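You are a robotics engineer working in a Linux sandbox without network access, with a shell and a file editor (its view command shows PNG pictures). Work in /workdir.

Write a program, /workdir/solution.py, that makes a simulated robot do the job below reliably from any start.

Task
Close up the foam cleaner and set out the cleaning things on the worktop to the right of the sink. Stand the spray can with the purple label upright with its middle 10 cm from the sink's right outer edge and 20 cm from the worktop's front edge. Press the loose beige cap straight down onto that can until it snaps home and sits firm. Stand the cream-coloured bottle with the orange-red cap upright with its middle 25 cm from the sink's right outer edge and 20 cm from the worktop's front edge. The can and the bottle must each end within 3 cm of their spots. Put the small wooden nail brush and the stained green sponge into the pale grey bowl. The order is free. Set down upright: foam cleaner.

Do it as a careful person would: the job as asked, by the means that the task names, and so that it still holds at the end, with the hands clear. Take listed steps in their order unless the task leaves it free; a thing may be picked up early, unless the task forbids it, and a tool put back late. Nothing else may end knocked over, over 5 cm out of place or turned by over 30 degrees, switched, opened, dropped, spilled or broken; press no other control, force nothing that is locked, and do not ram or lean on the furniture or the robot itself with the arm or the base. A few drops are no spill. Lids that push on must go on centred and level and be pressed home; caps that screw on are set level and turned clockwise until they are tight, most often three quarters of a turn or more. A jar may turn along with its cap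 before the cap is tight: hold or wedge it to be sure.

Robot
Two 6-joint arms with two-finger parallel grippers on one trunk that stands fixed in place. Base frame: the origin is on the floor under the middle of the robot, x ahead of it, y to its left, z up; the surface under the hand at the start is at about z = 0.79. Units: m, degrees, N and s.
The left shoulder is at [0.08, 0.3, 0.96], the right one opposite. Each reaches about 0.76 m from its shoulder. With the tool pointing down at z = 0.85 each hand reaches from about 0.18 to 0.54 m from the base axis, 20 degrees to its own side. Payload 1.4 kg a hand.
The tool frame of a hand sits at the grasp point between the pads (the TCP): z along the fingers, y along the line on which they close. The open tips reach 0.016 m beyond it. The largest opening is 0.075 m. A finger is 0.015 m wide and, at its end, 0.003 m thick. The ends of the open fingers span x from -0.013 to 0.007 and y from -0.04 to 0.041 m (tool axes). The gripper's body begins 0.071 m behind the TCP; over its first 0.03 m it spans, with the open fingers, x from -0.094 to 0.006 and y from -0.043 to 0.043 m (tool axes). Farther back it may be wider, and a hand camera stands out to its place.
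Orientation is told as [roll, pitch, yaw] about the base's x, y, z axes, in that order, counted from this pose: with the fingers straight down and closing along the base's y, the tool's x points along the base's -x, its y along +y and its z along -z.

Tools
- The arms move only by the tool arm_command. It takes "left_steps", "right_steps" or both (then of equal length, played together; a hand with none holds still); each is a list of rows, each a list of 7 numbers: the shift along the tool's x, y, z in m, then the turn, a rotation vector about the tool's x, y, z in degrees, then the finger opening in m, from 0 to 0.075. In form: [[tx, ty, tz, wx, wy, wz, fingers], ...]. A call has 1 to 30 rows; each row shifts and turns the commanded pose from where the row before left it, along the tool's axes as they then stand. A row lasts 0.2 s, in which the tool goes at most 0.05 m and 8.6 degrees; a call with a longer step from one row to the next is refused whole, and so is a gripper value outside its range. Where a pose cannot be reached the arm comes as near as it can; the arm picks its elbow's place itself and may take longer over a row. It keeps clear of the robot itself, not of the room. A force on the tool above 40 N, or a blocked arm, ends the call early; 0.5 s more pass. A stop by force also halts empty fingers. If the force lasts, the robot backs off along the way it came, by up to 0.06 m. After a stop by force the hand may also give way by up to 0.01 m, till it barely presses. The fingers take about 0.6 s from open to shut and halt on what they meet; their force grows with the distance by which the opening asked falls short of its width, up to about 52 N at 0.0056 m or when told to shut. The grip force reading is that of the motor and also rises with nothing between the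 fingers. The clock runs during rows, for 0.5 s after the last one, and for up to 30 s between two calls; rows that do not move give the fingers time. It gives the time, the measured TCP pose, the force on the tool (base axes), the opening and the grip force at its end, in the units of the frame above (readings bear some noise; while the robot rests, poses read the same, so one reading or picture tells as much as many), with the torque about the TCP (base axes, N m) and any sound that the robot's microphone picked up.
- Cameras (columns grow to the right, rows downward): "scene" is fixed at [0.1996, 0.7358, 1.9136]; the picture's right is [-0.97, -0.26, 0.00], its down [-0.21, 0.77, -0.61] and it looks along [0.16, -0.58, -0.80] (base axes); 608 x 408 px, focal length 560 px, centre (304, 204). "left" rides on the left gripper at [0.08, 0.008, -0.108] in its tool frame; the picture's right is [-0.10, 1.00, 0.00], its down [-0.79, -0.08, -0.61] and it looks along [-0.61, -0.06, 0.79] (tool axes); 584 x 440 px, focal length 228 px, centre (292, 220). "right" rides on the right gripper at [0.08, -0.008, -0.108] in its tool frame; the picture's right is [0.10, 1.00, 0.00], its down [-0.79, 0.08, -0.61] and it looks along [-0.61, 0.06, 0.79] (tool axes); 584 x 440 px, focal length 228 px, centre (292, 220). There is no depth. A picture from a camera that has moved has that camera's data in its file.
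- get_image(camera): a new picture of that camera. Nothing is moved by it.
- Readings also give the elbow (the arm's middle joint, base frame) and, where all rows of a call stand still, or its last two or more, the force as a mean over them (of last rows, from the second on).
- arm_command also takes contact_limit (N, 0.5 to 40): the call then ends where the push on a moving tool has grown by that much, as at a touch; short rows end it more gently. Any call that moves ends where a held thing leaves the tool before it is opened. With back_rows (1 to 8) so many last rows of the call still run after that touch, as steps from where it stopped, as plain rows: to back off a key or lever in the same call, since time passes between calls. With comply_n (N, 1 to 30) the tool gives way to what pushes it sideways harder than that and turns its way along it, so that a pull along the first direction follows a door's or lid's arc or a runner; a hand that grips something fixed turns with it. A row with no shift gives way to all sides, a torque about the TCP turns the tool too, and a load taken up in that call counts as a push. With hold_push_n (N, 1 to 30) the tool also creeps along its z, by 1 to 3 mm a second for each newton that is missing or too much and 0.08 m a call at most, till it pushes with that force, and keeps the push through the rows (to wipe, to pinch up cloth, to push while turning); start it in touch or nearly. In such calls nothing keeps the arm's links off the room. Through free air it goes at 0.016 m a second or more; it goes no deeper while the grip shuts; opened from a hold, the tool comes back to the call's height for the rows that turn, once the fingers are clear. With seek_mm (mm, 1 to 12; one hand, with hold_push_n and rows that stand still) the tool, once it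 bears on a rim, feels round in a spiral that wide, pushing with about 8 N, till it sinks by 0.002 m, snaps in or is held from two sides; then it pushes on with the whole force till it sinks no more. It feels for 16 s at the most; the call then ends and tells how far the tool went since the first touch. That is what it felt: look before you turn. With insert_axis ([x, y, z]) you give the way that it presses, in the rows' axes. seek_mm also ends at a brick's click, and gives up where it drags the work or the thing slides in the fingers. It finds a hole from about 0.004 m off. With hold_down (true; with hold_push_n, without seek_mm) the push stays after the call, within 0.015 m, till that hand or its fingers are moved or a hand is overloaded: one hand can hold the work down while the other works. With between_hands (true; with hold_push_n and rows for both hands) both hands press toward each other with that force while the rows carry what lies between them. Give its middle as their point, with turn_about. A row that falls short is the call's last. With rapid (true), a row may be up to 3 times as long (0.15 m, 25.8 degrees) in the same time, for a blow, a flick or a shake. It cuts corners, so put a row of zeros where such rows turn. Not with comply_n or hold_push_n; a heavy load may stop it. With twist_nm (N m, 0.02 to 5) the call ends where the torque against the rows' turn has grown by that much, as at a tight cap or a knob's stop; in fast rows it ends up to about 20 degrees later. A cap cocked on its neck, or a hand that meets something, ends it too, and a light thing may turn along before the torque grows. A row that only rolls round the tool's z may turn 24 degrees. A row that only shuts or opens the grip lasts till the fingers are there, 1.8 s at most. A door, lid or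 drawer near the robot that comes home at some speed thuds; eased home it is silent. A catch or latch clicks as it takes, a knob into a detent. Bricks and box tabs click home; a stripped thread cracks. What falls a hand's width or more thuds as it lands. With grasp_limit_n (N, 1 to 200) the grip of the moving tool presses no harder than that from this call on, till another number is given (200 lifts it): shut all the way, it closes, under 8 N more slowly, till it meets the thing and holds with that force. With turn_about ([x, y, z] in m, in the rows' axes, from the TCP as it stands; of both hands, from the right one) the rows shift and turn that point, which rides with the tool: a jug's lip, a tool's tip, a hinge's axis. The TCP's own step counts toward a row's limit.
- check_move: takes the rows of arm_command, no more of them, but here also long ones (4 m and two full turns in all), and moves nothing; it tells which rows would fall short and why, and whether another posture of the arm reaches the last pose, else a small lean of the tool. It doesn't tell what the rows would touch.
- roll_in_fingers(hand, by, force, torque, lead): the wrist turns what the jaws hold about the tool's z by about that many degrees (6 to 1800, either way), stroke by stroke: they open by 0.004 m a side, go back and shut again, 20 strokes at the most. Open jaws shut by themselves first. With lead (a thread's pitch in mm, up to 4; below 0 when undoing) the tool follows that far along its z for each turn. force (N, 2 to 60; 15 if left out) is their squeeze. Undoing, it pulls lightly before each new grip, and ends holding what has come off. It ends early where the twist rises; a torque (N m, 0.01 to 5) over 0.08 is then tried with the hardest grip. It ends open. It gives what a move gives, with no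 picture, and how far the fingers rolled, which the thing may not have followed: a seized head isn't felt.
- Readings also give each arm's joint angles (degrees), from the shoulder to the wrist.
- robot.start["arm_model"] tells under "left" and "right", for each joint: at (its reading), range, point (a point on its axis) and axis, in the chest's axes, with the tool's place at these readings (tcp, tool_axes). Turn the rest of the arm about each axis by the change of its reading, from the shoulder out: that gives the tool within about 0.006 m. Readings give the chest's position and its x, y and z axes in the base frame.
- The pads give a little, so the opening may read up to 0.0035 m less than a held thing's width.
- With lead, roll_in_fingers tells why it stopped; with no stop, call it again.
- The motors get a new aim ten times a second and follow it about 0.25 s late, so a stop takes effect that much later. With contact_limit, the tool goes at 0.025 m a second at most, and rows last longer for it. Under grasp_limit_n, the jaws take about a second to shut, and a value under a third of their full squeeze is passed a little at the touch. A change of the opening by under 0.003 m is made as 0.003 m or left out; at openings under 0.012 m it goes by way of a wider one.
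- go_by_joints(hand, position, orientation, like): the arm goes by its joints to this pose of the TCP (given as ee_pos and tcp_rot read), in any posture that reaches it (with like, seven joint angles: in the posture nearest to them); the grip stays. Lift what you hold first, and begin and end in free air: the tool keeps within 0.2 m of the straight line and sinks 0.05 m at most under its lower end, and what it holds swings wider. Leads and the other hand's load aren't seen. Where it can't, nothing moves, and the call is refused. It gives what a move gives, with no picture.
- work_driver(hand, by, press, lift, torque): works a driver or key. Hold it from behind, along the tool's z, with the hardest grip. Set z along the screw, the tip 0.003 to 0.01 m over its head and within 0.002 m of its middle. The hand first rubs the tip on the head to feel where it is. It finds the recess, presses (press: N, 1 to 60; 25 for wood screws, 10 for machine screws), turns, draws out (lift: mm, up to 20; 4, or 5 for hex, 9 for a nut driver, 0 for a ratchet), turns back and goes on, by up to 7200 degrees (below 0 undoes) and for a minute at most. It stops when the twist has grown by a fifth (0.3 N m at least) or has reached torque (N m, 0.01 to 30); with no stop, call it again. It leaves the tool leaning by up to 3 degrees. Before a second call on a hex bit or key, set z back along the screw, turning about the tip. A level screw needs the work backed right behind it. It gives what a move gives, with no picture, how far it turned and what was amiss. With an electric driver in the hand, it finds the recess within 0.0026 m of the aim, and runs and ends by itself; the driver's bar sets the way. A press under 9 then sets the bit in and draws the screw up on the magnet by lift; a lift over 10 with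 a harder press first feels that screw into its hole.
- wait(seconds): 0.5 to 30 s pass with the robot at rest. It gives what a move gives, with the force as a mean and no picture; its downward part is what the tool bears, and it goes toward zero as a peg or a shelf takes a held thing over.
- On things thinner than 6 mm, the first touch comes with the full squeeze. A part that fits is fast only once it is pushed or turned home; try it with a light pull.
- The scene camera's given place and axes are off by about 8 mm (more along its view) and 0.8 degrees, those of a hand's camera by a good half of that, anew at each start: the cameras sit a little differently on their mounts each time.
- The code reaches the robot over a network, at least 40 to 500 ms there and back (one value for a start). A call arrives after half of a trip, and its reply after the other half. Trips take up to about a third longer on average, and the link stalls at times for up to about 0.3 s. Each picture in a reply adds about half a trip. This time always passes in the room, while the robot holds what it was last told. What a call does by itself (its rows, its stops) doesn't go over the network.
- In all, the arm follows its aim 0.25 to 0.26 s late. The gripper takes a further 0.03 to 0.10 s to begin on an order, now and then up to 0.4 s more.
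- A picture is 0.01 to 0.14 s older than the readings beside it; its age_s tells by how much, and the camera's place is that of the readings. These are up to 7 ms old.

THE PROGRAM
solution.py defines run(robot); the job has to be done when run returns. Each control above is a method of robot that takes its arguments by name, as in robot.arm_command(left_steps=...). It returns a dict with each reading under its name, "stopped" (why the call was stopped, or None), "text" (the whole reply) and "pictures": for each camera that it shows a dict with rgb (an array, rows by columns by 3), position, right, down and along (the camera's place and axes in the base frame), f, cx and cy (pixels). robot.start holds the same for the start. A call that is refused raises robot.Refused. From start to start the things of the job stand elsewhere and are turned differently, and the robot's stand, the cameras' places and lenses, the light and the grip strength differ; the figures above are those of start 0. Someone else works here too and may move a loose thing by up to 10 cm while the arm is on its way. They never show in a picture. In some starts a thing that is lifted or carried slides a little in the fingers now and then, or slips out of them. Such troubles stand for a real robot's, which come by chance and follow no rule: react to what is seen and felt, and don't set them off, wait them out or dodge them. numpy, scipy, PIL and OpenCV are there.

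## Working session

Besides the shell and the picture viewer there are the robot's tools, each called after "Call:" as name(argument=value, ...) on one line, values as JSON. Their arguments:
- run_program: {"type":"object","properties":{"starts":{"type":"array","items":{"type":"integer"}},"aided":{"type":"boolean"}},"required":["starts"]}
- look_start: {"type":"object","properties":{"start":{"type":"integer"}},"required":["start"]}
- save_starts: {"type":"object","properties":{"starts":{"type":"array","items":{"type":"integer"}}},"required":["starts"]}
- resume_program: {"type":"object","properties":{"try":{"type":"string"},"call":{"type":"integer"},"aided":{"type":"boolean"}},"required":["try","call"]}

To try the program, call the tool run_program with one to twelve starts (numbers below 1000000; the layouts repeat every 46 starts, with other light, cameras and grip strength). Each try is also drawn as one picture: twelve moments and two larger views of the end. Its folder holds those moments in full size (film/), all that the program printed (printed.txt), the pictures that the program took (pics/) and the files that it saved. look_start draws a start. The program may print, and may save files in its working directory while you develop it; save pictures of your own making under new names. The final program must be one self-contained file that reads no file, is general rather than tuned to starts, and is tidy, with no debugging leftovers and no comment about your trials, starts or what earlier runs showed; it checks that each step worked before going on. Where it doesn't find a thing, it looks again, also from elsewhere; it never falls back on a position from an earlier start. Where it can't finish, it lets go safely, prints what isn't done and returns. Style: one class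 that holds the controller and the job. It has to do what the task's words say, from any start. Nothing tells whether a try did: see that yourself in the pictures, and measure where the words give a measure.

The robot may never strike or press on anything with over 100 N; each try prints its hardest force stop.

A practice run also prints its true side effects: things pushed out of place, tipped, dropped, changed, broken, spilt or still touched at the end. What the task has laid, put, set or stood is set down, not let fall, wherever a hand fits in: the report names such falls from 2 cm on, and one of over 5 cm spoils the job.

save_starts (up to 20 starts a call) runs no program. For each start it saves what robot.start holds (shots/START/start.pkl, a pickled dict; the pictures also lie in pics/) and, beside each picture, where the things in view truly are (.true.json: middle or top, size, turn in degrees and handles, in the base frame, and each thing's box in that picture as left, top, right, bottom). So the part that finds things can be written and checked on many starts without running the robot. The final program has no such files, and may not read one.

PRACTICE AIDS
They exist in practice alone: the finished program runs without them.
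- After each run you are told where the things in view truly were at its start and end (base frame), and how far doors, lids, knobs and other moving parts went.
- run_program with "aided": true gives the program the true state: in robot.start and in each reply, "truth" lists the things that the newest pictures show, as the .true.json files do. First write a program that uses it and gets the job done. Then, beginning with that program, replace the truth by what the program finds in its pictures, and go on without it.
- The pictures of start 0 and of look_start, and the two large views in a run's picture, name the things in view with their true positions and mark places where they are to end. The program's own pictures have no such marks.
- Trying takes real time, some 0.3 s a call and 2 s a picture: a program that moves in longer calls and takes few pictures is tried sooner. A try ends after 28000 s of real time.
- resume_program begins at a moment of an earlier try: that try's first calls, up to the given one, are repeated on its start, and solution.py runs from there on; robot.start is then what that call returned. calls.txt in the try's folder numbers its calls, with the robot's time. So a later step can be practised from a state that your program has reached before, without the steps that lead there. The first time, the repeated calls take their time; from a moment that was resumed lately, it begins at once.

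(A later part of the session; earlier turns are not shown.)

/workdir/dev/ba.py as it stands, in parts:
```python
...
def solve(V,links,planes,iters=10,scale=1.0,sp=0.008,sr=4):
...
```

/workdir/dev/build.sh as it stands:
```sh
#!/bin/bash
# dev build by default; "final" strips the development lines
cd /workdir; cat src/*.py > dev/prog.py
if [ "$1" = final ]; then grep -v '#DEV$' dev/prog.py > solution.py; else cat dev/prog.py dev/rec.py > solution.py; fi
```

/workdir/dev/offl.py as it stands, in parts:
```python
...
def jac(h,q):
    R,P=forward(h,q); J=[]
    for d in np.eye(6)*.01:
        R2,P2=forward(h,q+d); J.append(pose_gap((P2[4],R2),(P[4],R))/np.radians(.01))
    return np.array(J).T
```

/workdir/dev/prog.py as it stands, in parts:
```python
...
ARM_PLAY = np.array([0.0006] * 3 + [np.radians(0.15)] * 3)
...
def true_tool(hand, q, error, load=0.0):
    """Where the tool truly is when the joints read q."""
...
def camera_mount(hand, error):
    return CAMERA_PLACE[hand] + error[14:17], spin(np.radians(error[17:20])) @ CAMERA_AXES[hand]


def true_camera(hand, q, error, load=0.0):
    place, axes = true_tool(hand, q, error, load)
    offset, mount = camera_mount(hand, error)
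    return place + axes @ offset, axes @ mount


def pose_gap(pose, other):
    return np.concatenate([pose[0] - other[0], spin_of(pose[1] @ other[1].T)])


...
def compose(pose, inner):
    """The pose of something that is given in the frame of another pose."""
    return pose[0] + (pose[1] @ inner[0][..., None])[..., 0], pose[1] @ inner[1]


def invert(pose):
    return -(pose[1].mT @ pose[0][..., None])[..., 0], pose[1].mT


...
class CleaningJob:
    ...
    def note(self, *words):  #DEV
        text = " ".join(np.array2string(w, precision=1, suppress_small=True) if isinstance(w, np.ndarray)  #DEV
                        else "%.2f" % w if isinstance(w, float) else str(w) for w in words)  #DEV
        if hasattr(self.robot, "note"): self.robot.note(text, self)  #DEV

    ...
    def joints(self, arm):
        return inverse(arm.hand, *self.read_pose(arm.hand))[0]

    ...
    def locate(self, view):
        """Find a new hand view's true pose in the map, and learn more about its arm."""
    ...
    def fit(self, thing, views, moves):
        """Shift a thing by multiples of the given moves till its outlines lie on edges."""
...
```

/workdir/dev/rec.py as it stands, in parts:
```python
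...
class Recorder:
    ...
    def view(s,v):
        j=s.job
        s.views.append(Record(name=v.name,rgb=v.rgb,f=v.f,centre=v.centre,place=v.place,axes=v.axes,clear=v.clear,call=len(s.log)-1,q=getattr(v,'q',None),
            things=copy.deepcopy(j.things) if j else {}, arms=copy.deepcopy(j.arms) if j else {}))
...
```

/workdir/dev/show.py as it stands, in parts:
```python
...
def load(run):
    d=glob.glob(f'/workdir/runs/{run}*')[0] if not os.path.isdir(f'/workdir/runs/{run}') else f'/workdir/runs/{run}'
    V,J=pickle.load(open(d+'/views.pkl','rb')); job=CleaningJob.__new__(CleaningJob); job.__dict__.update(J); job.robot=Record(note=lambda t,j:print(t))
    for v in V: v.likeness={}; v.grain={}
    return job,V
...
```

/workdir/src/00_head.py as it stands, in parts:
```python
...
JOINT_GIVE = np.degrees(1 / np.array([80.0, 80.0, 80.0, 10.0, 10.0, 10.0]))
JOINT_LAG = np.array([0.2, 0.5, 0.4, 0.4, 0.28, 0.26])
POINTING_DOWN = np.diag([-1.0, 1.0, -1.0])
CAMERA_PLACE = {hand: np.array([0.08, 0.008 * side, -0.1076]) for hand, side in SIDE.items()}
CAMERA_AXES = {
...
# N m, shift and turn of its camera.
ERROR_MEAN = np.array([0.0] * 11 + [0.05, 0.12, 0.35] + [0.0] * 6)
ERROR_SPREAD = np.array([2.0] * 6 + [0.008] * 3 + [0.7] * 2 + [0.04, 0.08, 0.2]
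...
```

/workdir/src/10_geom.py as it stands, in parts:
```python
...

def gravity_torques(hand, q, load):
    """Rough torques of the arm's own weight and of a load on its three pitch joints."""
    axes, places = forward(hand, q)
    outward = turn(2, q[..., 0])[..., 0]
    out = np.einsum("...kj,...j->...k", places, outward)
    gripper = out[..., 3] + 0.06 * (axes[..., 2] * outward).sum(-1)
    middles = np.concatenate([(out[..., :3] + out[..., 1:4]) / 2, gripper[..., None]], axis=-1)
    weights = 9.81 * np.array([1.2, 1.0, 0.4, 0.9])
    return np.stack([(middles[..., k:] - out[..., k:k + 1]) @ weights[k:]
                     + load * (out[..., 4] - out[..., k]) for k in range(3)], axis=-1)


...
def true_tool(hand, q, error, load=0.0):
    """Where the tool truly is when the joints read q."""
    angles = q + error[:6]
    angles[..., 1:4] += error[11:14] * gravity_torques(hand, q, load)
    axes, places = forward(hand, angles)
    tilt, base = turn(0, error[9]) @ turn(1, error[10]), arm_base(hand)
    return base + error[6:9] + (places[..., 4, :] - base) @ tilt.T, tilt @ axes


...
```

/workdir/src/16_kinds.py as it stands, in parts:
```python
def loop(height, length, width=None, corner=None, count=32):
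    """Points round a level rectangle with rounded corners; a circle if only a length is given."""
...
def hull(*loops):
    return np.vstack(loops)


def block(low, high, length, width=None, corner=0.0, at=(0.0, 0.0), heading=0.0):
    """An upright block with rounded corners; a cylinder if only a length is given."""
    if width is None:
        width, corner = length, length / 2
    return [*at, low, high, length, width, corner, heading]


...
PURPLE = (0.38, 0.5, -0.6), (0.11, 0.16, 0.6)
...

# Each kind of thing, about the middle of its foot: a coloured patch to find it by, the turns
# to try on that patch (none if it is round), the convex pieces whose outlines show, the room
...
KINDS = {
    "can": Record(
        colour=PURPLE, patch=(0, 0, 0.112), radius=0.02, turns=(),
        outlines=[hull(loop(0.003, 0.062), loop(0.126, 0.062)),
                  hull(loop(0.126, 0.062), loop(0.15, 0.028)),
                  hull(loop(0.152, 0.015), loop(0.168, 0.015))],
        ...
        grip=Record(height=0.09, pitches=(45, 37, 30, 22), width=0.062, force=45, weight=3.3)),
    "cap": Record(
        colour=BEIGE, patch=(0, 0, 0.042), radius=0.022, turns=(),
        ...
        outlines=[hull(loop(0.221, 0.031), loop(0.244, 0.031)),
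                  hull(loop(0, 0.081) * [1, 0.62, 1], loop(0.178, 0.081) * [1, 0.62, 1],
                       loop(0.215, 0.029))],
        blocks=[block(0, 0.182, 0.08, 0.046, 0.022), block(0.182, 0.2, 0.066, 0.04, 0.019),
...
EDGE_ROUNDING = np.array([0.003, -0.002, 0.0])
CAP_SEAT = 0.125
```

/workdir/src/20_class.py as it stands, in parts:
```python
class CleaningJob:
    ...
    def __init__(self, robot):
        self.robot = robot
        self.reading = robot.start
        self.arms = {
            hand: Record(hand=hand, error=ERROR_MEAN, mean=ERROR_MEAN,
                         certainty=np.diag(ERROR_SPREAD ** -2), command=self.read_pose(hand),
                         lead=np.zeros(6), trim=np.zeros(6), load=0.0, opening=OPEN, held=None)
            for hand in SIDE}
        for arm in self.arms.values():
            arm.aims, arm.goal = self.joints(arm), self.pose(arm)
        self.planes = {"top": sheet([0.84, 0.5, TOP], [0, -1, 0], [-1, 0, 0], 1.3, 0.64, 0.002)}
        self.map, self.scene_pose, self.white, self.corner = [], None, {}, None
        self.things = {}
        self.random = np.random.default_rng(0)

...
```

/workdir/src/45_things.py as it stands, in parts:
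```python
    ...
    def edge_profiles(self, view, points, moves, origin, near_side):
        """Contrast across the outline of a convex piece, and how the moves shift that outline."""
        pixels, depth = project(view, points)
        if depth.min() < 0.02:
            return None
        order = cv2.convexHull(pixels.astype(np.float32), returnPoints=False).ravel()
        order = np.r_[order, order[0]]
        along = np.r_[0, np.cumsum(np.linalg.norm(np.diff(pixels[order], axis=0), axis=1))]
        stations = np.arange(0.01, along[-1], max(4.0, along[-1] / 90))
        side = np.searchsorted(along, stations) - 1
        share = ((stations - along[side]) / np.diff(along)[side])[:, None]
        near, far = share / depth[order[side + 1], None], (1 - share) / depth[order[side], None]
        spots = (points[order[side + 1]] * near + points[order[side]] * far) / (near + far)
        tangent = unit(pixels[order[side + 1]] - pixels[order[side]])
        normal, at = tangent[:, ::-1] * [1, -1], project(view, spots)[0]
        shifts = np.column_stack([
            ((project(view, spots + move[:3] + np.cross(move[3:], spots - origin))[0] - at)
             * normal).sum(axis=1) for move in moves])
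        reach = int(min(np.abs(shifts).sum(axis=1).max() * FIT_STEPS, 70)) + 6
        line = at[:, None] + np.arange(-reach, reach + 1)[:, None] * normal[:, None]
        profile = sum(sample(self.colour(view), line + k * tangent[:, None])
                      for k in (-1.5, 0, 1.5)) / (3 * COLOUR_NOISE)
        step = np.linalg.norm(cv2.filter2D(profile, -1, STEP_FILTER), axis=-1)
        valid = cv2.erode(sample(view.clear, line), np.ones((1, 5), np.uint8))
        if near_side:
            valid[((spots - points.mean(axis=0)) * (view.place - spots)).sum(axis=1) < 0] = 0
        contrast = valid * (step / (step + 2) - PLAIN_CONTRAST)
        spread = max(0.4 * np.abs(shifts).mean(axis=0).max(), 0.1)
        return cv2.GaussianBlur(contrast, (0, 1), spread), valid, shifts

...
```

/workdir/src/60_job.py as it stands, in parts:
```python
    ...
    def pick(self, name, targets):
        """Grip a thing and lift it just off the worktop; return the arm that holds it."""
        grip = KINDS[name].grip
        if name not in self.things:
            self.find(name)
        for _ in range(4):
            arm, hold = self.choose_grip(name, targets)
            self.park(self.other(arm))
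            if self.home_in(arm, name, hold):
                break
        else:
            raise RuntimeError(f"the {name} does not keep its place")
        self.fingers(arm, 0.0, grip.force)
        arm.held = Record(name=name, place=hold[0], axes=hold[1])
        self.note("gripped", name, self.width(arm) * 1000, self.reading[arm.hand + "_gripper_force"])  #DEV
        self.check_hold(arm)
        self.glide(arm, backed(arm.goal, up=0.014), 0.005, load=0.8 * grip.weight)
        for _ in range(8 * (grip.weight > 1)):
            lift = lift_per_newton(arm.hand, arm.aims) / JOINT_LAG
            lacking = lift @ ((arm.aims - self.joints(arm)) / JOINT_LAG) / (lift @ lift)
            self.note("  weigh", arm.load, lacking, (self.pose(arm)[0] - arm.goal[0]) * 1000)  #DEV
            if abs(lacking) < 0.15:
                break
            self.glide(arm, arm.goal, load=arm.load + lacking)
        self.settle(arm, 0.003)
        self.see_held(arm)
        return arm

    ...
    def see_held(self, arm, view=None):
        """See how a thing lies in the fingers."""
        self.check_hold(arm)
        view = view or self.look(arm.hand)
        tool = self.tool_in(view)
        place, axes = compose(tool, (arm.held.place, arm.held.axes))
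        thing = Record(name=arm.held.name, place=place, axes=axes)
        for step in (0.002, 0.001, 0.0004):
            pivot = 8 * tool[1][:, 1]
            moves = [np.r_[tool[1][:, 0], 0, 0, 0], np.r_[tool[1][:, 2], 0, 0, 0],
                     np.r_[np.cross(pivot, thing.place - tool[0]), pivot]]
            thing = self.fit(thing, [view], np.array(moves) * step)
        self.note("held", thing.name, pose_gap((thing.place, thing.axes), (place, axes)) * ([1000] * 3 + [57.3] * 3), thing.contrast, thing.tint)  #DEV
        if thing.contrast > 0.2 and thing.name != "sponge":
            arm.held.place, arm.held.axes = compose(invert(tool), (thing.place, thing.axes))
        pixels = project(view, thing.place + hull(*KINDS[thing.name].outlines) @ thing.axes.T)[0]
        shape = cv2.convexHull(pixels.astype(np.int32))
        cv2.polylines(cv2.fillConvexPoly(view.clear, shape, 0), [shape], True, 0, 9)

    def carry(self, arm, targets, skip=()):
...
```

View /tmp/m.png

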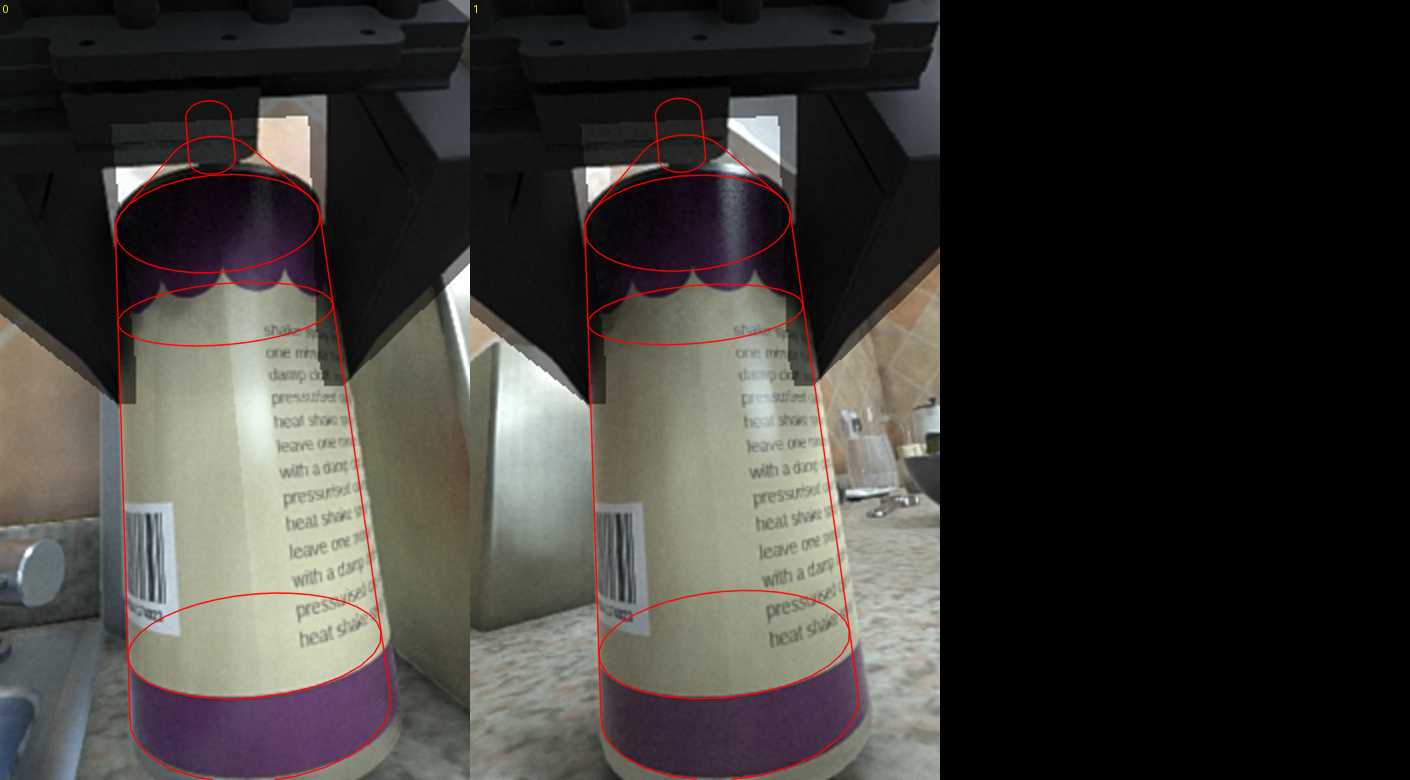

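```bash
cd /workdir; python3 - <<'E'
p='src/60_job.py'; s=open(p).read()
a=s.index("        thing = Record(name=arm.held.name, place=place, axes=axes)\n        for step in (0.002")
b=s.index("        if thing.contrast > 0.2 and")
s=s[:a]+'''        pivot = 8 * tool[1][:, 1]
        moves = np.array([np.r_[tool[1][:, 0], 0, 0, 0], np.r_[tool[1][:, 2], 0, 0, 0],
                          np.r_[np.cross(pivot, place - tool[0]), pivot]])
        slid = Record(name=arm.held.name, place=place, axes=axes)
        thing = self.fit(slid, [view], moves * 0.0003)
        for step in (0.002, 0.001, 0.0003):
            slid = self.fit(slid, [view], moves * step)
        self.note("held", thing.name, pose_gap((thing.place, thing.axes), (place, axes)) * ([1000] * 3 + [57.3] * 3), thing.support, thing.contrast, "slid", pose_gap((slid.place, slid.axes), (place, axes)) * ([1000] * 3 + [57.3] * 3), slid.support)  #DEV
        if slid.support > 1.3 * thing.support + 3:
            thing = slid
'''+s[b:]
s=s.replace("if abs(lacking) < 0.15:","if abs(lacking) < 0.3:").replace("load=arm.load + lacking)","load=arm.load + 0.8 * lacking)").replace("load=0.8 * grip.weight","load=0.9 * grip.weight")
open(p,'w').write(s)
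E
bash dev/build.sh
```

```text
(no output)
```

Call:
run_program(starts=[1])

```text
start 1: the program ran to its end; ended at 400 s after 236 calls; force stops 0; side effects: none; picture: runs/009_start1/film.png
truly, at the start (base frame, m): foam cleaner can middle [0.649, -0.033, 0.865], turned 77.0 degrees; sink-side worktop top [0.44, -0.16, 0.79], turned -90.0 degrees; cream cleaner bottle middle [0.737, -0.061, 0.911], turned -98.0 degrees; nail brush middle [0.345, -0.425, 0.807], turned -126.0 degrees; cleaning bowl middle [0.521, -0.557, 0.824], turned -171.0 degrees; old scouring sponge middle [0.35, -0.25, 0.808]; used sediment cartridge middle [0.456, 0.25, 0.729], turned -89.0 degrees; used granular carbon cartridge middle [0.488, 0.195, 0.726], turned -90.0 degrees; foam can cap middle [0.35, -0.08, 0.813], turned -90.0 degrees; dish cloth middle [0.598, 0.361, 0.745], its own corners [[0.54, 0.398, 0.755], [0.653, 0.395, 0.754], [0.654, 0.35, 0.657], [0.542, 0.342, 0.657]], 25% lying open; used sediment cartridge middle [0.464, 0.107, 0.727], turned -90.0 degrees; used carbon block cartridge middle [0.527, 0.135, 0.725], turned -80.0 degrees; chopstick middle [0.65, -0.175, 0.905], turned -90.0 degrees; chopstick middle [0.664, -0.176, 0.905], turned -90.0 degrees; chopstick middle [0.678, -0.177, 0.904], turned -90.0 degrees; chopstick holder middle [0.674, -0.149, 0.865], turned -94.0 degrees
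truly, at the end (base frame, m): foam cleaner can middle [0.459, -0.082, 0.865], turned 44.0 degrees; sink-side worktop top [0.44, -0.16, 0.79], turned -90.0 degrees; cream cleaner bottle middle [0.738, -0.062, 0.911], turned -96.0 degrees; nail brush middle [0.521, -0.55, 0.826], turned 179.0 degrees; cleaning bowl middle [0.521, -0.557, 0.824], turned -171.0 degrees; old scouring sponge middle [0.52, -0.568, 0.858]; cream cleaner bottle cap middle [0.738, -0.062, 1.026], turned -96.0 degrees; chopstick middle [0.65, -0.175, 0.905], turned -90.0 degrees; chopstick middle [0.664, -0.176, 0.905], turned -90.0 degrees; chopstick middle [0.678, -0.177, 0.904], turned -90.0 degrees; foam can button middle [0.459, -0.082, 0.951], slid to -0.0 (shut 0.0, open 0.003); chopstick middle [0.691, -0.177, 0.904], turned -90.0 degrees; foam can cap middle [0.459, -0.082, 0.943], turned -91.0 degrees; dish soap bottle cap middle [0.793, -0.035, 1.037], turned -96.0 degrees; chopstick holder middle [0.674, -0.149, 0.865], turned -94.0 degrees; dish soap bottle middle [0.793, -0.035, 0.917], turned -96.0 degrees
truly, parts that move: foam can button slides from 0 (shut) to 3 (open) mm: -0 at the start, -0 to -0 on the way, -0 at the end; mixer lever turns from 0 (shut) to 28 (open) degrees: 0 at the start, 0 to 0 on the way, 0 at the end; mixer spout turns from 0 (shut) to 80 (open) degrees: 0 at the start, 0 to 0 on the way, 0 at the end; top drawer slides from 0 (shut) to 400 (open) mm: 0 at the start, 0 to 0 on the way, 0 at the end; drinking tap lever turns from 0 (shut) to 90 (open) degrees: 90 at the start, 90 to 90 on the way, 90 at the end
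ast):
  File "solution.py", line 1310, in run
    try: _run(r)
         ~~~~^^^
  File "solution.py", line 1283, in run
    CleaningJob(robot).work()
    ~~~~~~~~~~~~~~~~~~~~~~~^^
  File "solution.py", line 1277, in work
    self.stand("bottle")
    ~~~~~~~~~~^^^^^^^^^^
  File "solution.py", line 1208, in stand
    arm = self.pick(name, targets)
  File "solution.py", line 1114, in pick
    raise RuntimeError(f"the {name} does not keep its place")
RuntimeError: the bottle does not keep its place
```

```bash
cd /workdir; awk -F'|' '$1>=97' runs/009_start1/notes.txt | grep -v "settle\|locate" | cut -c1-170
```

```text
97|27 held can [ 1.  -0.9 -0.4 -0.1 -0.1 -0. ] 77.20 0.38 slid [ 1.7 -1.6 -0.4 -0.6 -0.7 -0. ] 77.14
99|27   lower 4.00 2.40 [-0.2, -1.1, -1.3]
100|27   lower 8.00 7.51 [-0.3, 0.8, -1.3]
101|27 release can [458.3 -80.5 791.9] 2.13
104|28 recheck can [1.  0.5 0. ] 0.36 0.38632342
104|28 grip cap right 1.19 68
104|28 travel left [ 210.  520. 1030.] room [28.6 28.6 54.4]
105|28 travel right [313.2 -87.5 889.6] room [47.5 42.9 42.9]
107|29 recheck cap [0. 0. 0.] 0.30 0.9238894
113|30 recheck cap [0. 0. 0.] 0.26 0.86796474
119|31 recheck cap [0. 0. 0.] 0.23 0.83119583
121|32 travel right [339.2 -90.1 961.8] room [61.9 52.2 52.2]
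123|33 search cap [349. -76. 790.] 72.78 0.31 0.87574905
123|33 grip cap right 1.19 68
123|33 travel right [313.2 -87.5 889.6] room [52.  42.9 42.9]
125|34 recheck cap [0. 0. 0.] 0.30 0.86717665
128|35 recheck cap [0. 0. 0.] 0.26 0.82564354
130|36 recheck cap [0.4 0.4 0. ] 0.23 0.8159318
132|36 gripped cap 53.50 2.10
134|37 held cap [-1.1 -0.4 -0.  -0.3  0.9  0. ] 23.02 0.21 slid [-2.2 -0.7  0.4 -0.6  1.7  0. ] 24.06
134|37 travel right [ 459.9  -79.8 1009. ] room [24.  21.2 24.9]
136|38 held cap [-1.7 -0.5  0.6 -0.2  0.7  0. ] 29.78 0.27 slid [-1.8 -0.5  0.4 -0.2  0.9  0. ] 29.58
136|38 recheck can [-1.   1.5  0. ] 0.36 0.002353537
142|39 held cap [-1.8 -0.5  1.   0.  -0.1 -0. ] 41.61 0.36 slid [-1.3 -0.3  0.4  0.   0.   0. ] 41.92
142|39 recheck can [-1.   1.5  0. ] 0.44 0.002747311
149|39   lower 4.00 3.37 [2.4, 0.3, 0.9]
150|39   lower 8.00 3.27 [3.6, 1.4, 1.0]
151|39   lower 12.00 4.94 [3.5, 1.0, 1.9]
152|39   lower 16.00 7.17 [3.8, 1.8, 4.1]
153|39 release cap [456.4 -79.9 924.9] 0.60
157|40 travel right [ 455.6  -82.  1001.4] room [38.4 15.6 15.6]
163|41 press 3 [ 1.1  0.2 -1.1] [-1.2, -0.7, 1.2] None
164|41 press 8 [ 1.   0.2 -1.8] [2.2, 2.1, 8.3] None
165|41 press 14 [ 1.3  0.8 -3.4] [-1.3, 0.1, 12.5] None
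166|41 press 20 [ 0.6  0.4 -3.8] [1.3, 0.7, 18.6] None
167|41 press 26 [-1.  -0.7 -6.5] [-0.7, 0.2, 23.9] None
168|41 press 32 [ -1.7  -0.8 -10.6] [-1.4, -1.0, 29.5] None
174|43 grip bottle right 0.36 7
174|43 travel right [ 658.1  -56.6 1026.2] room [ 2.8  2.8 30.3]
176|44 recheck bottle [-7.5  0.   0. ] 0.38 0.705475
182|45 recheck bottle [ 3.5 -1.   0. ] 0.37 0.42028704
189|46 recheck bottle [-3.5 -5.   0. ] 0.32 0.16875833
191|47 travel right [ 597.2 -143.2 1116.5] room [-0.4 -0.4 48.9]
193|48 search bottle [737.5 -58.7 790. ] -90.63 0.40 0.58907366
193|48 grip bottle right 0.34 8
193|48 travel right [ 657.6  -58.1 1026.2] room [49.2 29.5 29.5]
195|49 recheck bottle [-5.5  1.   0. ] 0.38 0.64283764
198|50 recheck bottle [1.3 0.4 0. ] 0.37 0.45040807
205|51 recheck bottle [2.5 0.  0. ] 0.33 0.05711364
207|52 travel right [ 596.6 -142.7 1116.5] room [36.2 36.2 49.7]
209|53 search bottle [737. -58. 790.] -92.00 0.44 0.59456927
209|53 grip bottle right 0.34 8
209|53 travel right [ 657.1  -57.5 1026.2] room [49.7 29.1 29.1]
211|54 recheck bottle [-5.  0.  0.] 0.38 0.618405
214|55 recheck bottle [1.5 0.6 0. ] 0.37 0.42581856
221|56 recheck bottle [2.5 0.  0. ] 0.33 0.047637314
223|57 travel right [ 596.8 -142.7 1116.5] room [47.4 36.8 49.6]
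225|58 search bottle [738. -58. 790.] -90.59 0.44 0.61169845
225|58 grip bottle right 0.35 8
225|58 travel right [ 658.1  -57.5 1026.2] room [49.6 30.1 30.1]
227|59 recheck bottle [-5.  0.  0.] 0.38 0.65520716
229|60 recheck bottle [1. 0. 0.] 0.38 0.4328817
232|61 recheck bottle [ 2.1 -0.4  0. ] 0.37 0.17571998
234|62 travel right [ 597.2 -143.2 1116.5] room [40.  40.  49.5]
236|63 search bottle [737. -59. 790.] -90.83 0.46 0.5975528
```

View /workdir/runs/009_start1/film.png

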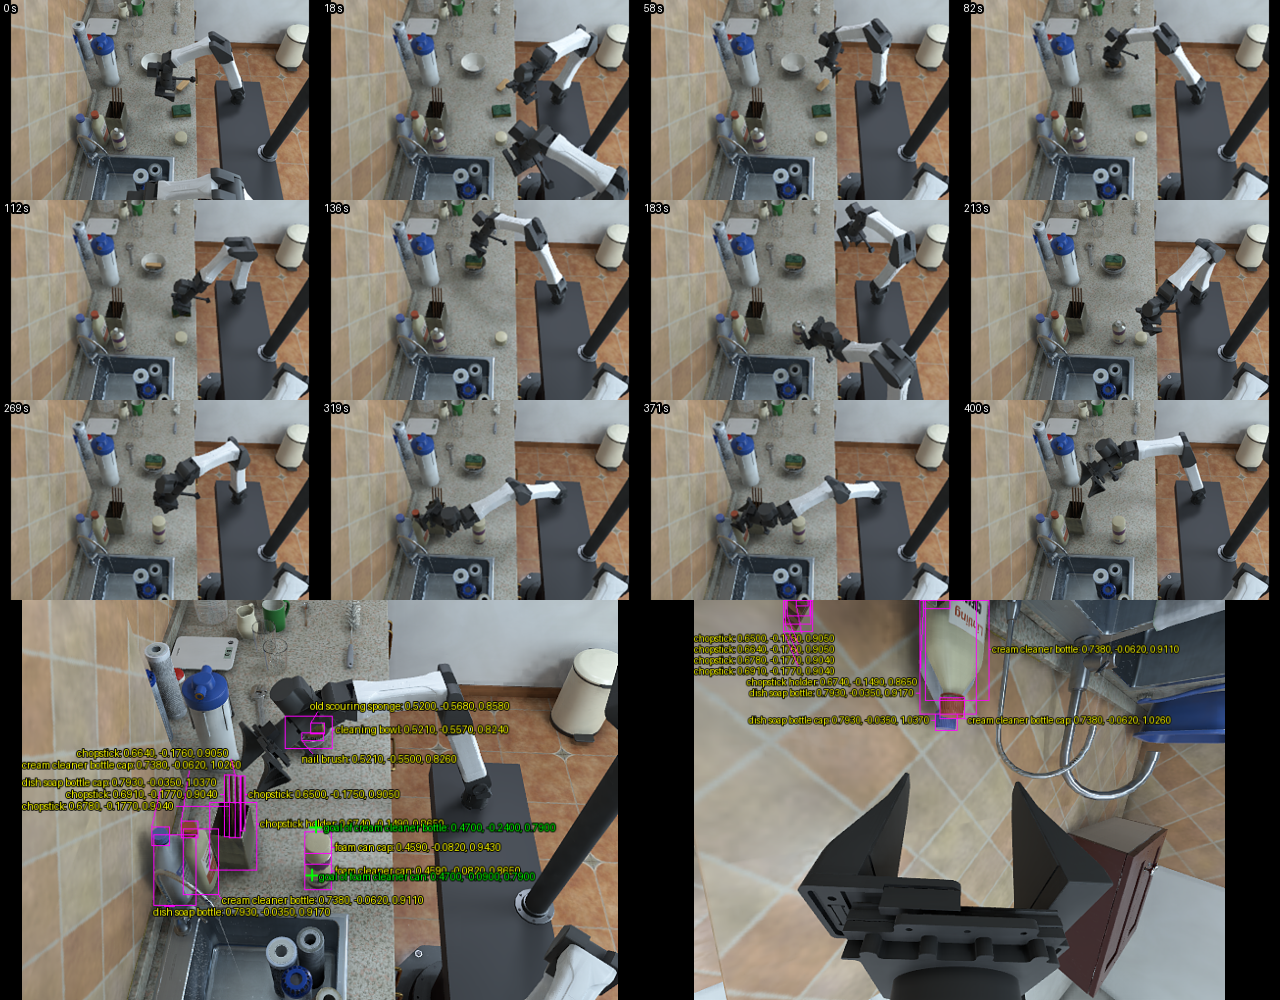

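```bash
cd /workdir; grep "corner\|search" runs/009_start1/notes.txt | head -9;  awk -F'|' '$1>=90 && $1<=101' runs/009_start1/notes.txt | cut -c1-150; python3 - <<'E'
import pickle
L=pickle.load(open('runs/009_start1/log.pkl','rb'))
for i,(n,k,r) in enumerate(L):
    t=r.get('text','')
    if any(w in t.lower() for w in ('click','sound','thud','snap')): print(i,n,[l for l in t.split('\n') if any(w in l.lower() for w in ('click','sound','thud','snap'))], [k for k in r if 'sound' in k])
print(L[167][2]['text']); print(L[167][2].keys())
E
cd dev; python3 show.py 009_start1 4 0.65 38 39 40 41 42 43 45 46
```

```text
21|10 corner [266.  13. 790.] [204, 541, 813, 1087, 683, 943, 1242, 758, 1034, 1113, 818, 244, 212]
21|10 search can [649. -29. 790.] -146.57 0.49 0.7193696
21|10 search bottle [738. -57. 790.] -97.14 0.36 0.9251712
21|10 search holder [ 674.1 -146.   790. ] -96.36 0.43 0.29888153
21|10 search bowl [ 521. -557.  790.] 125.80 0.40 0.8430914
21|10 search brush [ 344. -424.  790.] 53.69 0.51 0.93783885
21|10 search sponge [ 349. -247.  790.] -170.73 0.56 0.95946425
21|10 search cap [349. -76. 790.] 131.45 0.37 0.94878775
123|33 search cap [349. -76. 790.] 72.78 0.31 0.87574905
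90|25   settle [ 0.9 -0.3 -0.1 -0.1  0.1 -0. ]
91|25 gripped can 61.00 45.40
92|25   weigh 2.97 0.34 [  0.3   0.8 -10.7]
93|25   weigh 3.24 0.12 [ 0.9  1.3 -9.2]
93|25   settle [ 0.9  1.3 -9.2  0.6  0.5 -0. ]
94|25   settle [ 1.5  0.2  0.7 -0.1 -0.1 -0. ]
95|26 held can [-2.6  0.4  0.8  0.1  0.4 -0. ] 79.95 0.40 slid [-1.8  0.3  0.7  0.   0.   0. ] 79.38
95|26 travel left [467.4 -88.3 893.2] room [23.1 23.1 32.7]
97|27 held can [ 1.  -0.9 -0.4 -0.1 -0.1 -0. ] 77.20 0.38 slid [ 1.7 -1.6 -0.4 -0.6 -0.7 -0. ] 77.14
98|27   settle [ 1.2 -1.1  0.7 -0.3 -0.4  0.2]
99|27   lower 4.00 2.40 [-0.2, -1.1, -1.3]
100|27   lower 8.00 7.51 [-0.3, 0.8, -1.3]
101|27 release can [458.3 -80.5 791.9] 2.13
165 arm_command ['heard: snap'] []
clock: 286.0
left_ee_pos: [0.2048, 0.5252, 1.0359]
left_tcp_rot: [1.5, -28.4, 53.6]
left_wrist_force: [-0.4, -0.7, 0.3]
left_wrist_torque: [0.03, -0.02, -0.05]
left_grip_width: 0.0751
left_gripper_force: 0.1
left_joint angles: [-56.9, -16.4, 0.0, 107.5, 60.4, 89.9, -2.9]
left_elbow: [0.0301, 0.2541, 1.213]
right_ee_pos: [0.458, -0.0902, 0.9752]
right_tcp_rot: [0.2, -18.2, 31.1]
right_wrist_force: [-0.7, 0.2, 23.9]
right_wrist_torque: [0.1, -0.2, -0.03]
right_grip_width: 0.0
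right_gripper_force: 0.1
right_joint angles: [27.7, 33.9, 0.0, 61.2, 66.7, 88.8, -3.2]
right_elbow: [0.208, -0.2223, 1.179]
right joints allow a turn about the tool's z of: [120.0, -120.0]
chest position: [-0.0002, -0.0, 0.96]
chest axes: [[1.0, 0.0, 0.0004], [0.0, 1.0, -0.0001], [-0.0004, 0.0001, 1.0]]
dict_keys(['stopped', 'text', 'clock', 'left_ee_pos', 'left_tcp_rot', 'left_wrist_force', 'left_wrist_torque', 'left_grip_width', 'left_gripper_force', 'left_joint angles', 'left_elbow', 'right_ee_pos', 'right_tcp_rot', 'right_wrist_force', 'right_wrist_torque', 'right_grip_width', 'right_gripper_force', 'right_joint angles', 'right_elbow', "right joints allow a turn about the tool's z of", 'chest position', 'chest axes'])
```

View /tmp/m.png

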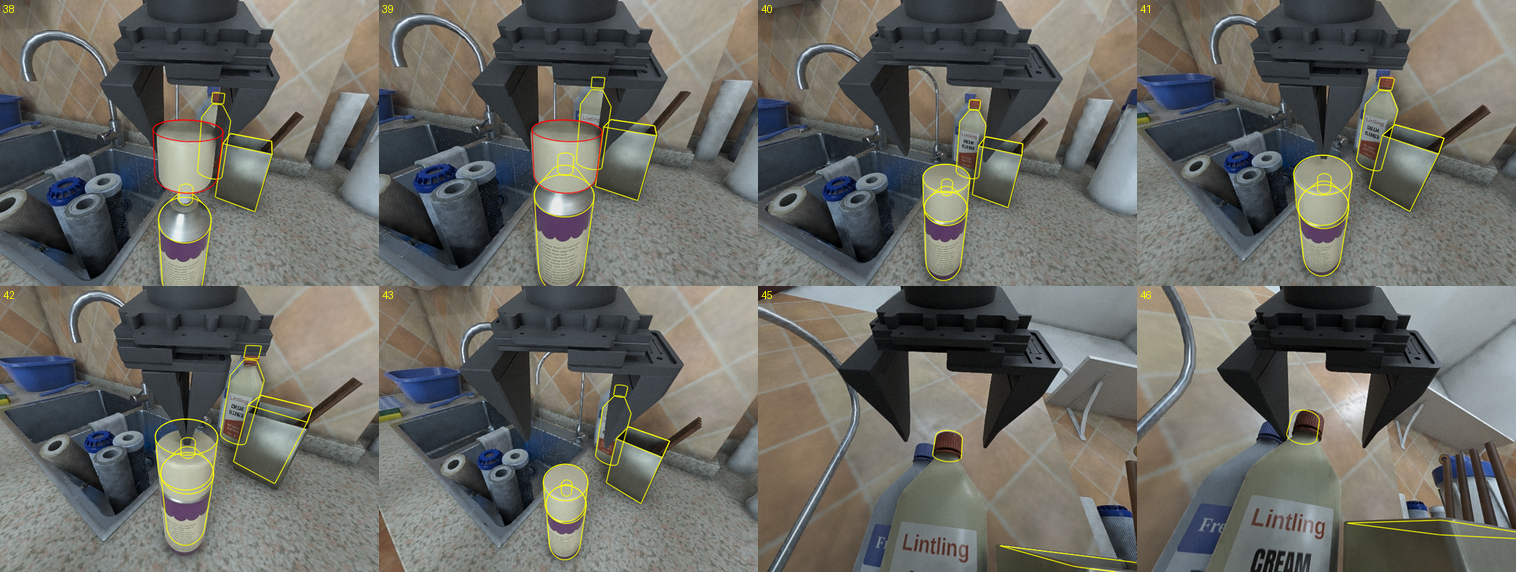

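```bash
cd /workdir/dev; cat > t_load.py <<'E'
from show import *
import copy
job,V=load(sys.argv[1])
for k in map(int,sys.argv[2:]):
    v=V[k]; job.arms=copy.deepcopy(v.arms); arm=job.arms[v.name]
    p0=true_camera(v.name,v.q,arm.error,0.0); p1=v.place,v.axes
    prog.ARM_PLAY[:]=[.01]*3+[.03]*3
    for _ in range(2):
        job.locate(v)
    e=v.arms[v.name].error
    T=lambda p:compose(p,invert(camera_mount(v.name,e)))
    S=[1000]*3+[57.3]*3
    print(k,'load',round(arm.load,2),'q',v.q.round(0),'\n  modelled',(pose_gap(T(p1),T(p0))*S).round(2),'\n  seen',(pose_gap(T((v.place,v.axes)),T(p0))*S).round(2),e[11:14])
    J=jac(v.name,v.q); dq=np.degrees(np.linalg.solve(J,pose_gap(T((v.place,v.axes)),T(p0)))); print('  dq',dq.round(2),'tau',(-J[2]*arm.load).round(2))
E
python3 t_load.py 009_start1 25 26 27 28 41 42 43; python3 - <<'E'
from show import *
job,V=load('009_start1'); L=pickle.load(open('../runs/009_start1/log.pkl','rb')); e=V[27].arms['left'].error
for i in range(90,104):
    if 'left_ee_pos' in L[i][2]:
        job.reading=L[i][2]; q=job.joints(job.arms['left']); p,R=true_tool('left',q,e); print(i,L[i][0],len(L[i][1].get('left_steps',[])),(p*1000).round(1),q.round(2),round(np.degrees(np.arcsin(-R[2,2])),2),L[i][2]['left_wrist_force'])
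E
```

```text
  locate 29 [ 0.1 -1.1  0.3  0.   0.1  0.2]
  locate 26 [-0.3 -1.3  1.4 -0.1  0.2  0.1]
25 load 0.0 q [-35.  56.  68. -14. -23. -10.] 
  modelled [-0.16 -0.9   0.46  0.04  0.02 -0.07] 
  seen [-0.12 -2.58  1.61 -0.02  0.28  0.23] [0.0308 0.091  0.3681]
  dq [-0.25  0.28 -1.2   1.29 -0.39 -0.37] tau [-0.  0.  0.  0.  0.  0.]
  locate 37 [ 5.7 -7.5 -0.5  0.   0.1  1.1]
  locate 38 [-1.   1.4 -0.4  0.  -0.1 -0.3]
26 load 3.24 q [-35.  55.  67. -12. -23. -10.] 
  modelled [-0.89  0.67 -2.52  0.25  0.36  0.01] 
  seen [ 4.14 -3.74 -3.65  0.28  0.43  0.84] [0.0308 0.091  0.3681]
  dq [-0.27  2.08 -3.57  2.18 -1.04 -0.44] tau [-0.    2.13  1.43  0.65  0.07  0.  ]
  locate 110 [ 0.1  1.3 -0.5 -0.2 -0.   0.2]
  locate 114 [-0.  0.  0.  0.  0.  0.]
27 load 3.24 q [-45.  32. 111. -36.  -2.  -1.] 
  modelled [-0.85  0.92 -2.31  0.31  0.3   0.01] 
  seen [-0.5   2.64 -2.47  0.16  0.28  0.19] [0.0308 0.091  0.3681]
  dq [ 0.16 -0.09  0.53 -0.14 -0.   -0.09] tau [-0.    1.78  1.33  0.7   0.01  0.  ]
  locate 190 [ 0.2  0.2  0.  -0.   0.  -0. ]
  locate 189 [ 0.  0.  0.  0.  0. -0.]
28 load 0.0 q [-46.  13. 129. -35.  -3.  -1.] 
  modelled [ 0.62  1.48 -0.59 -0.01 -0.    0.18] 
  seen [ 0.78  1.63 -0.58 -0.02  0.01  0.14] [0.0277 0.0215 0.391 ]
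  dq [ 0.23 -0.02  0.21 -0.19  0.08  0.01] tau [-0.  0.  0.  0.  0.  0.]
  locate 281 [ 0.   0.1  0.  -0.   0.   0. ]
  locate 280 [ 0. -0.  0.  0.  0.  0.]
41 load 0.0 q [28. 34. 56. 70. -1. -3.] 
  modelled [0.43 0.82 0.89 0.   0.01 0.09] 
  seen [ 0.47  0.86  0.92 -0.    0.02  0.1 ] [ 0.0358 -0.0348  0.2928]
  dq [ 0.07  0.36 -0.79  0.45 -0.02 -0.03] tau [-0.  0.  0.  0.  0. -0.]
  locate 46 [ 8.7  7.7  9.3 -0.4  0.  -0.1]
  locate 234 [-6.4 -6.3 -4.5  1.4 -1.4 -0. ]
42 load -32.0 q [28. 35. 61. 67. -1. -3.] 
  modelled [-0.07 -0.01  2.39  0.21 -0.4   0.  ] 
  seen [ 4.04  2.5  10.61  1.22 -1.78 -0.08] [ 0.0358 -0.0348  0.2928]
  dq [-0.05 -0.87 -0.79 -0.49 -0.23  0.1 ] tau [  0.   -13.74  -8.91  -0.93  -0.03   0.  ]
  locate 400 [ 0.1  0.1  0.1 -0.   0.  -0. ]
  locate 400 [ 0.  0.  0. -0.  0. -0.]
43 load 0.0 q [27. 36. 39. 86. -1. -3.] 
  modelled [ 0.41  0.26  1.01  0.01 -0.01 -0.01] 
  seen [ 0.45  0.3   1.05  0.   -0.   -0.02] [ 0.0336 -0.0276  0.2838]
  dq [ 0.01  0.49 -1.1   0.61  0.01  0.02] tau [-0.  0.  0.  0.  0. -0.]
90 arm_command 2 [650.7 -29.1 879.9] [-34.76  56.48  68.11 -13.52 -23.01 -10.26] 22.1 [-2.3, 0.9, 1.1]
91 arm_command 2 [650.9 -28.3 879.7] [-34.72  56.47  68.18 -13.55 -23.08 -10.18] 22.11 [-3.1, 1.3, 1.3]
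92 arm_command 7 [651.  -28.6 885.5] [-34.73  56.13  67.04 -11.6  -23.01  -9.86] 22.54 [8.2, -6.2, -6.5]
93 arm_command 2 [651.6 -28.2 887.3] [-34.69  55.97  67.18 -11.91 -23.09  -9.87] 22.23 [2.2, -2.7, -5.8]
94 arm_command 2 [652.2 -29.3 897.2] [-34.7   55.09  67.12 -11.8  -23.04 -10.05] 21.5 [3.6, -3.3, -5.3]
96 arm_command 26 [469.6 -90.2 895.4] [-45.25  31.67 111.45 -35.6   -2.2   -0.92] 20.98 [3.5, -3.5, -4.7]
98 arm_command 2 [468.7 -89.6 896.6] [-45.26  31.33 111.86 -35.88  -2.21  -0.97] 20.78 [3.8, -3.3, -5.3]
99 arm_command 2 [467.9 -88.7 894.4] [-45.23  31.43 112.26 -36.28  -2.16  -1.09] 20.87 [-0.2, -1.1, -1.3]
100 arm_command 2 [468.5 -89.6 895.5] [-45.27  31.53 112.3  -36.92  -2.21  -1.1 ] 20.37 [-0.3, 0.8, -1.3]
101 arm_command 5 [461.4 -83.3 881.4] [-45.36  31.5  112.82 -33.9   -2.23  -1.24] 23.86 [-0.3, 0.0, -2.2]
102 arm_command 2 [461.9 -83.6 882. ] [-45.34  31.52 112.7  -33.91  -2.23  -1.2 ] 23.76 [-0.6, 0.8, -2.1]
103 arm_command 13 [412.  -36.6 925.4] [-45.72  13.46 129.48 -34.52  -2.5   -1.3 ] 21.8 [4.5, -4.5, -2.8]
```

```bash
cd /workdir
python3 - <<'E'
p='src/00_head.py'; s=open(p).read()
s=s.replace("JOINT_LAG = np.array([0.2, 0.5, 0.4, 0.4, 0.28, 0.26])\n","JOINT_LAG = np.array([0.2, 0.5, 0.4, 0.4, 0.28, 0.26])\nUNREAD_GIVE = np.array([0.06, 0.1, 0.4])\n")
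s=s.replace("ERROR_MEAN = np.array([0.0] * 11 + [0.05, 0.12, 0.35] + [0.0] * 6)","ERROR_MEAN = np.r_[np.zeros(11), UNREAD_GIVE, np.zeros(6)]")
open(p,'w').write(s)
p='src/10_geom.py'; s=open(p).read()
s=s.replace('''def gravity_torques(hand, q, load):
    """Rough torques of the arm's own weight and of a load on its three pitch joints."""''','''def sag(hand, q, error, load):
    """How far the three pitch joints give, unread, under the arm's own weight and a load."""''')
s=s.replace('''    return np.stack([(middles[..., k:] - out[..., k:k + 1]) @ weights[k:]
                     + load * (out[..., 4] - out[..., k]) for k in range(3)], axis=-1)''','''    return np.stack([error[11 + k] * (middles[..., k:] - out[..., k:k + 1]) @ weights[k:]
                     + UNREAD_GIVE[k] * load * (out[..., 4] - out[..., k]) for k in range(3)], axis=-1)''')
s=s.replace("error[11:14] * gravity_torques(hand, q, load)","sag(hand, q, error, load)")
open(p,'w').write(s)

p='src/16_kinds.py'; s=open(p).read()
s=s.replace('''                  hull(loop(0, 0.081) * [1, 0.62, 1], loop(0.178, 0.081) * [1, 0.62, 1],
                       loop(0.215, 0.029))],''','''                  hull(*(loop(z, 0.081) * [1, 0.62, 1] for z in (0, 0.06, 0.1, 0.14, 0.178)),
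                       loop(0.215, 0.029))],''')
s=s.replace('''    "cap": Record(''','''    "capped can": Record(
        colour=PURPLE, patch=(0, 0, 0.112), radius=0.02, turns=(),
        outlines=[hull(loop(0.003, 0.062), loop(CAP_SEAT + 0.0445, 0.061)), loop(CAP_SEAT + 0.0445, 0.06)],
        bands=[loop(0.016, 0.062), loop(0.098, 0.062), loop(0.126, 0.062)],
        blocks=[block(0, CAP_SEAT + 0.046, 0.062)],
        grip=Record(height=0.09, pitches=(37, 30, 22, 15), width=0.062, force=45, weight=3.4)),
    "cap": Record(''')
s=s.replace("CAP_SEAT = 0.125\n","").replace("# Each kind of thing,","CAP_SEAT = 0.13\n\n# Each kind of thing,")
open(p,'w').write(s)

p='src/45_things.py'; s=open(p).read()
s=s.replace('''        if depth.min() < 0.02:
            return None
''','''        near = (depth > 0.02) & (np.abs(pixels - view.centre).max(axis=1) < 3 * view.f)
        if near.sum() < 16:
            return None
        points, pixels, depth = points[near], pixels[near], depth[near]
''')
s=s.replace("KINDS[","self.kinds[")
open(p,'w').write(s)
for p in ('src/50_move.py',):
    s=open(p).read(); s=s.replace("KINDS[","self.kinds["); open(p,'w').write(s)
p='src/20_class.py'; s=open(p).read()
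s=s.replace("        self.things = {}\n","        self.kinds, self.things, self.snapped = dict(KINDS), {}, False\n")
open(p,'w').write(s)
E
sed -n 1,200p dev/t_cal.py
```

```text
from offl import *
for s in map(int,sys.argv[1:]):
    job,V=survey(s); t=time.time(); job.calibrate(V); T=truth(s); job.robot=Record()
    o='%2d t%.0f'%(s,time.time()-t); t=time.time()
    for name in ("can", "bottle", "holder", "bowl", "brush", "sponge", "cap"):
        f=job.search(name,V)
        if f is None: o+=' | %s NONE'%name; continue
        job.things[name]=f
        e=(f.place[:2]-job.corner[:2]+T['corner']-T[name][:2])*1000; dy=(heading_of(f.axes[:,0])-T[name][2]+90)%180-90
        o+=' | %3.0f %3.0f %s c%.2f t%.2f'%(*e,'%2.0f'%dy if KINDS[name].turns else '',f.contrast,f.tint)
    print(o,'t%.0f'%(time.time()-t),flush=True)
    for v in V: v.likeness={}
    pickle.dump((job.__dict__,V),open(f'/tmp/cal{s}.pkl','wb'))
```

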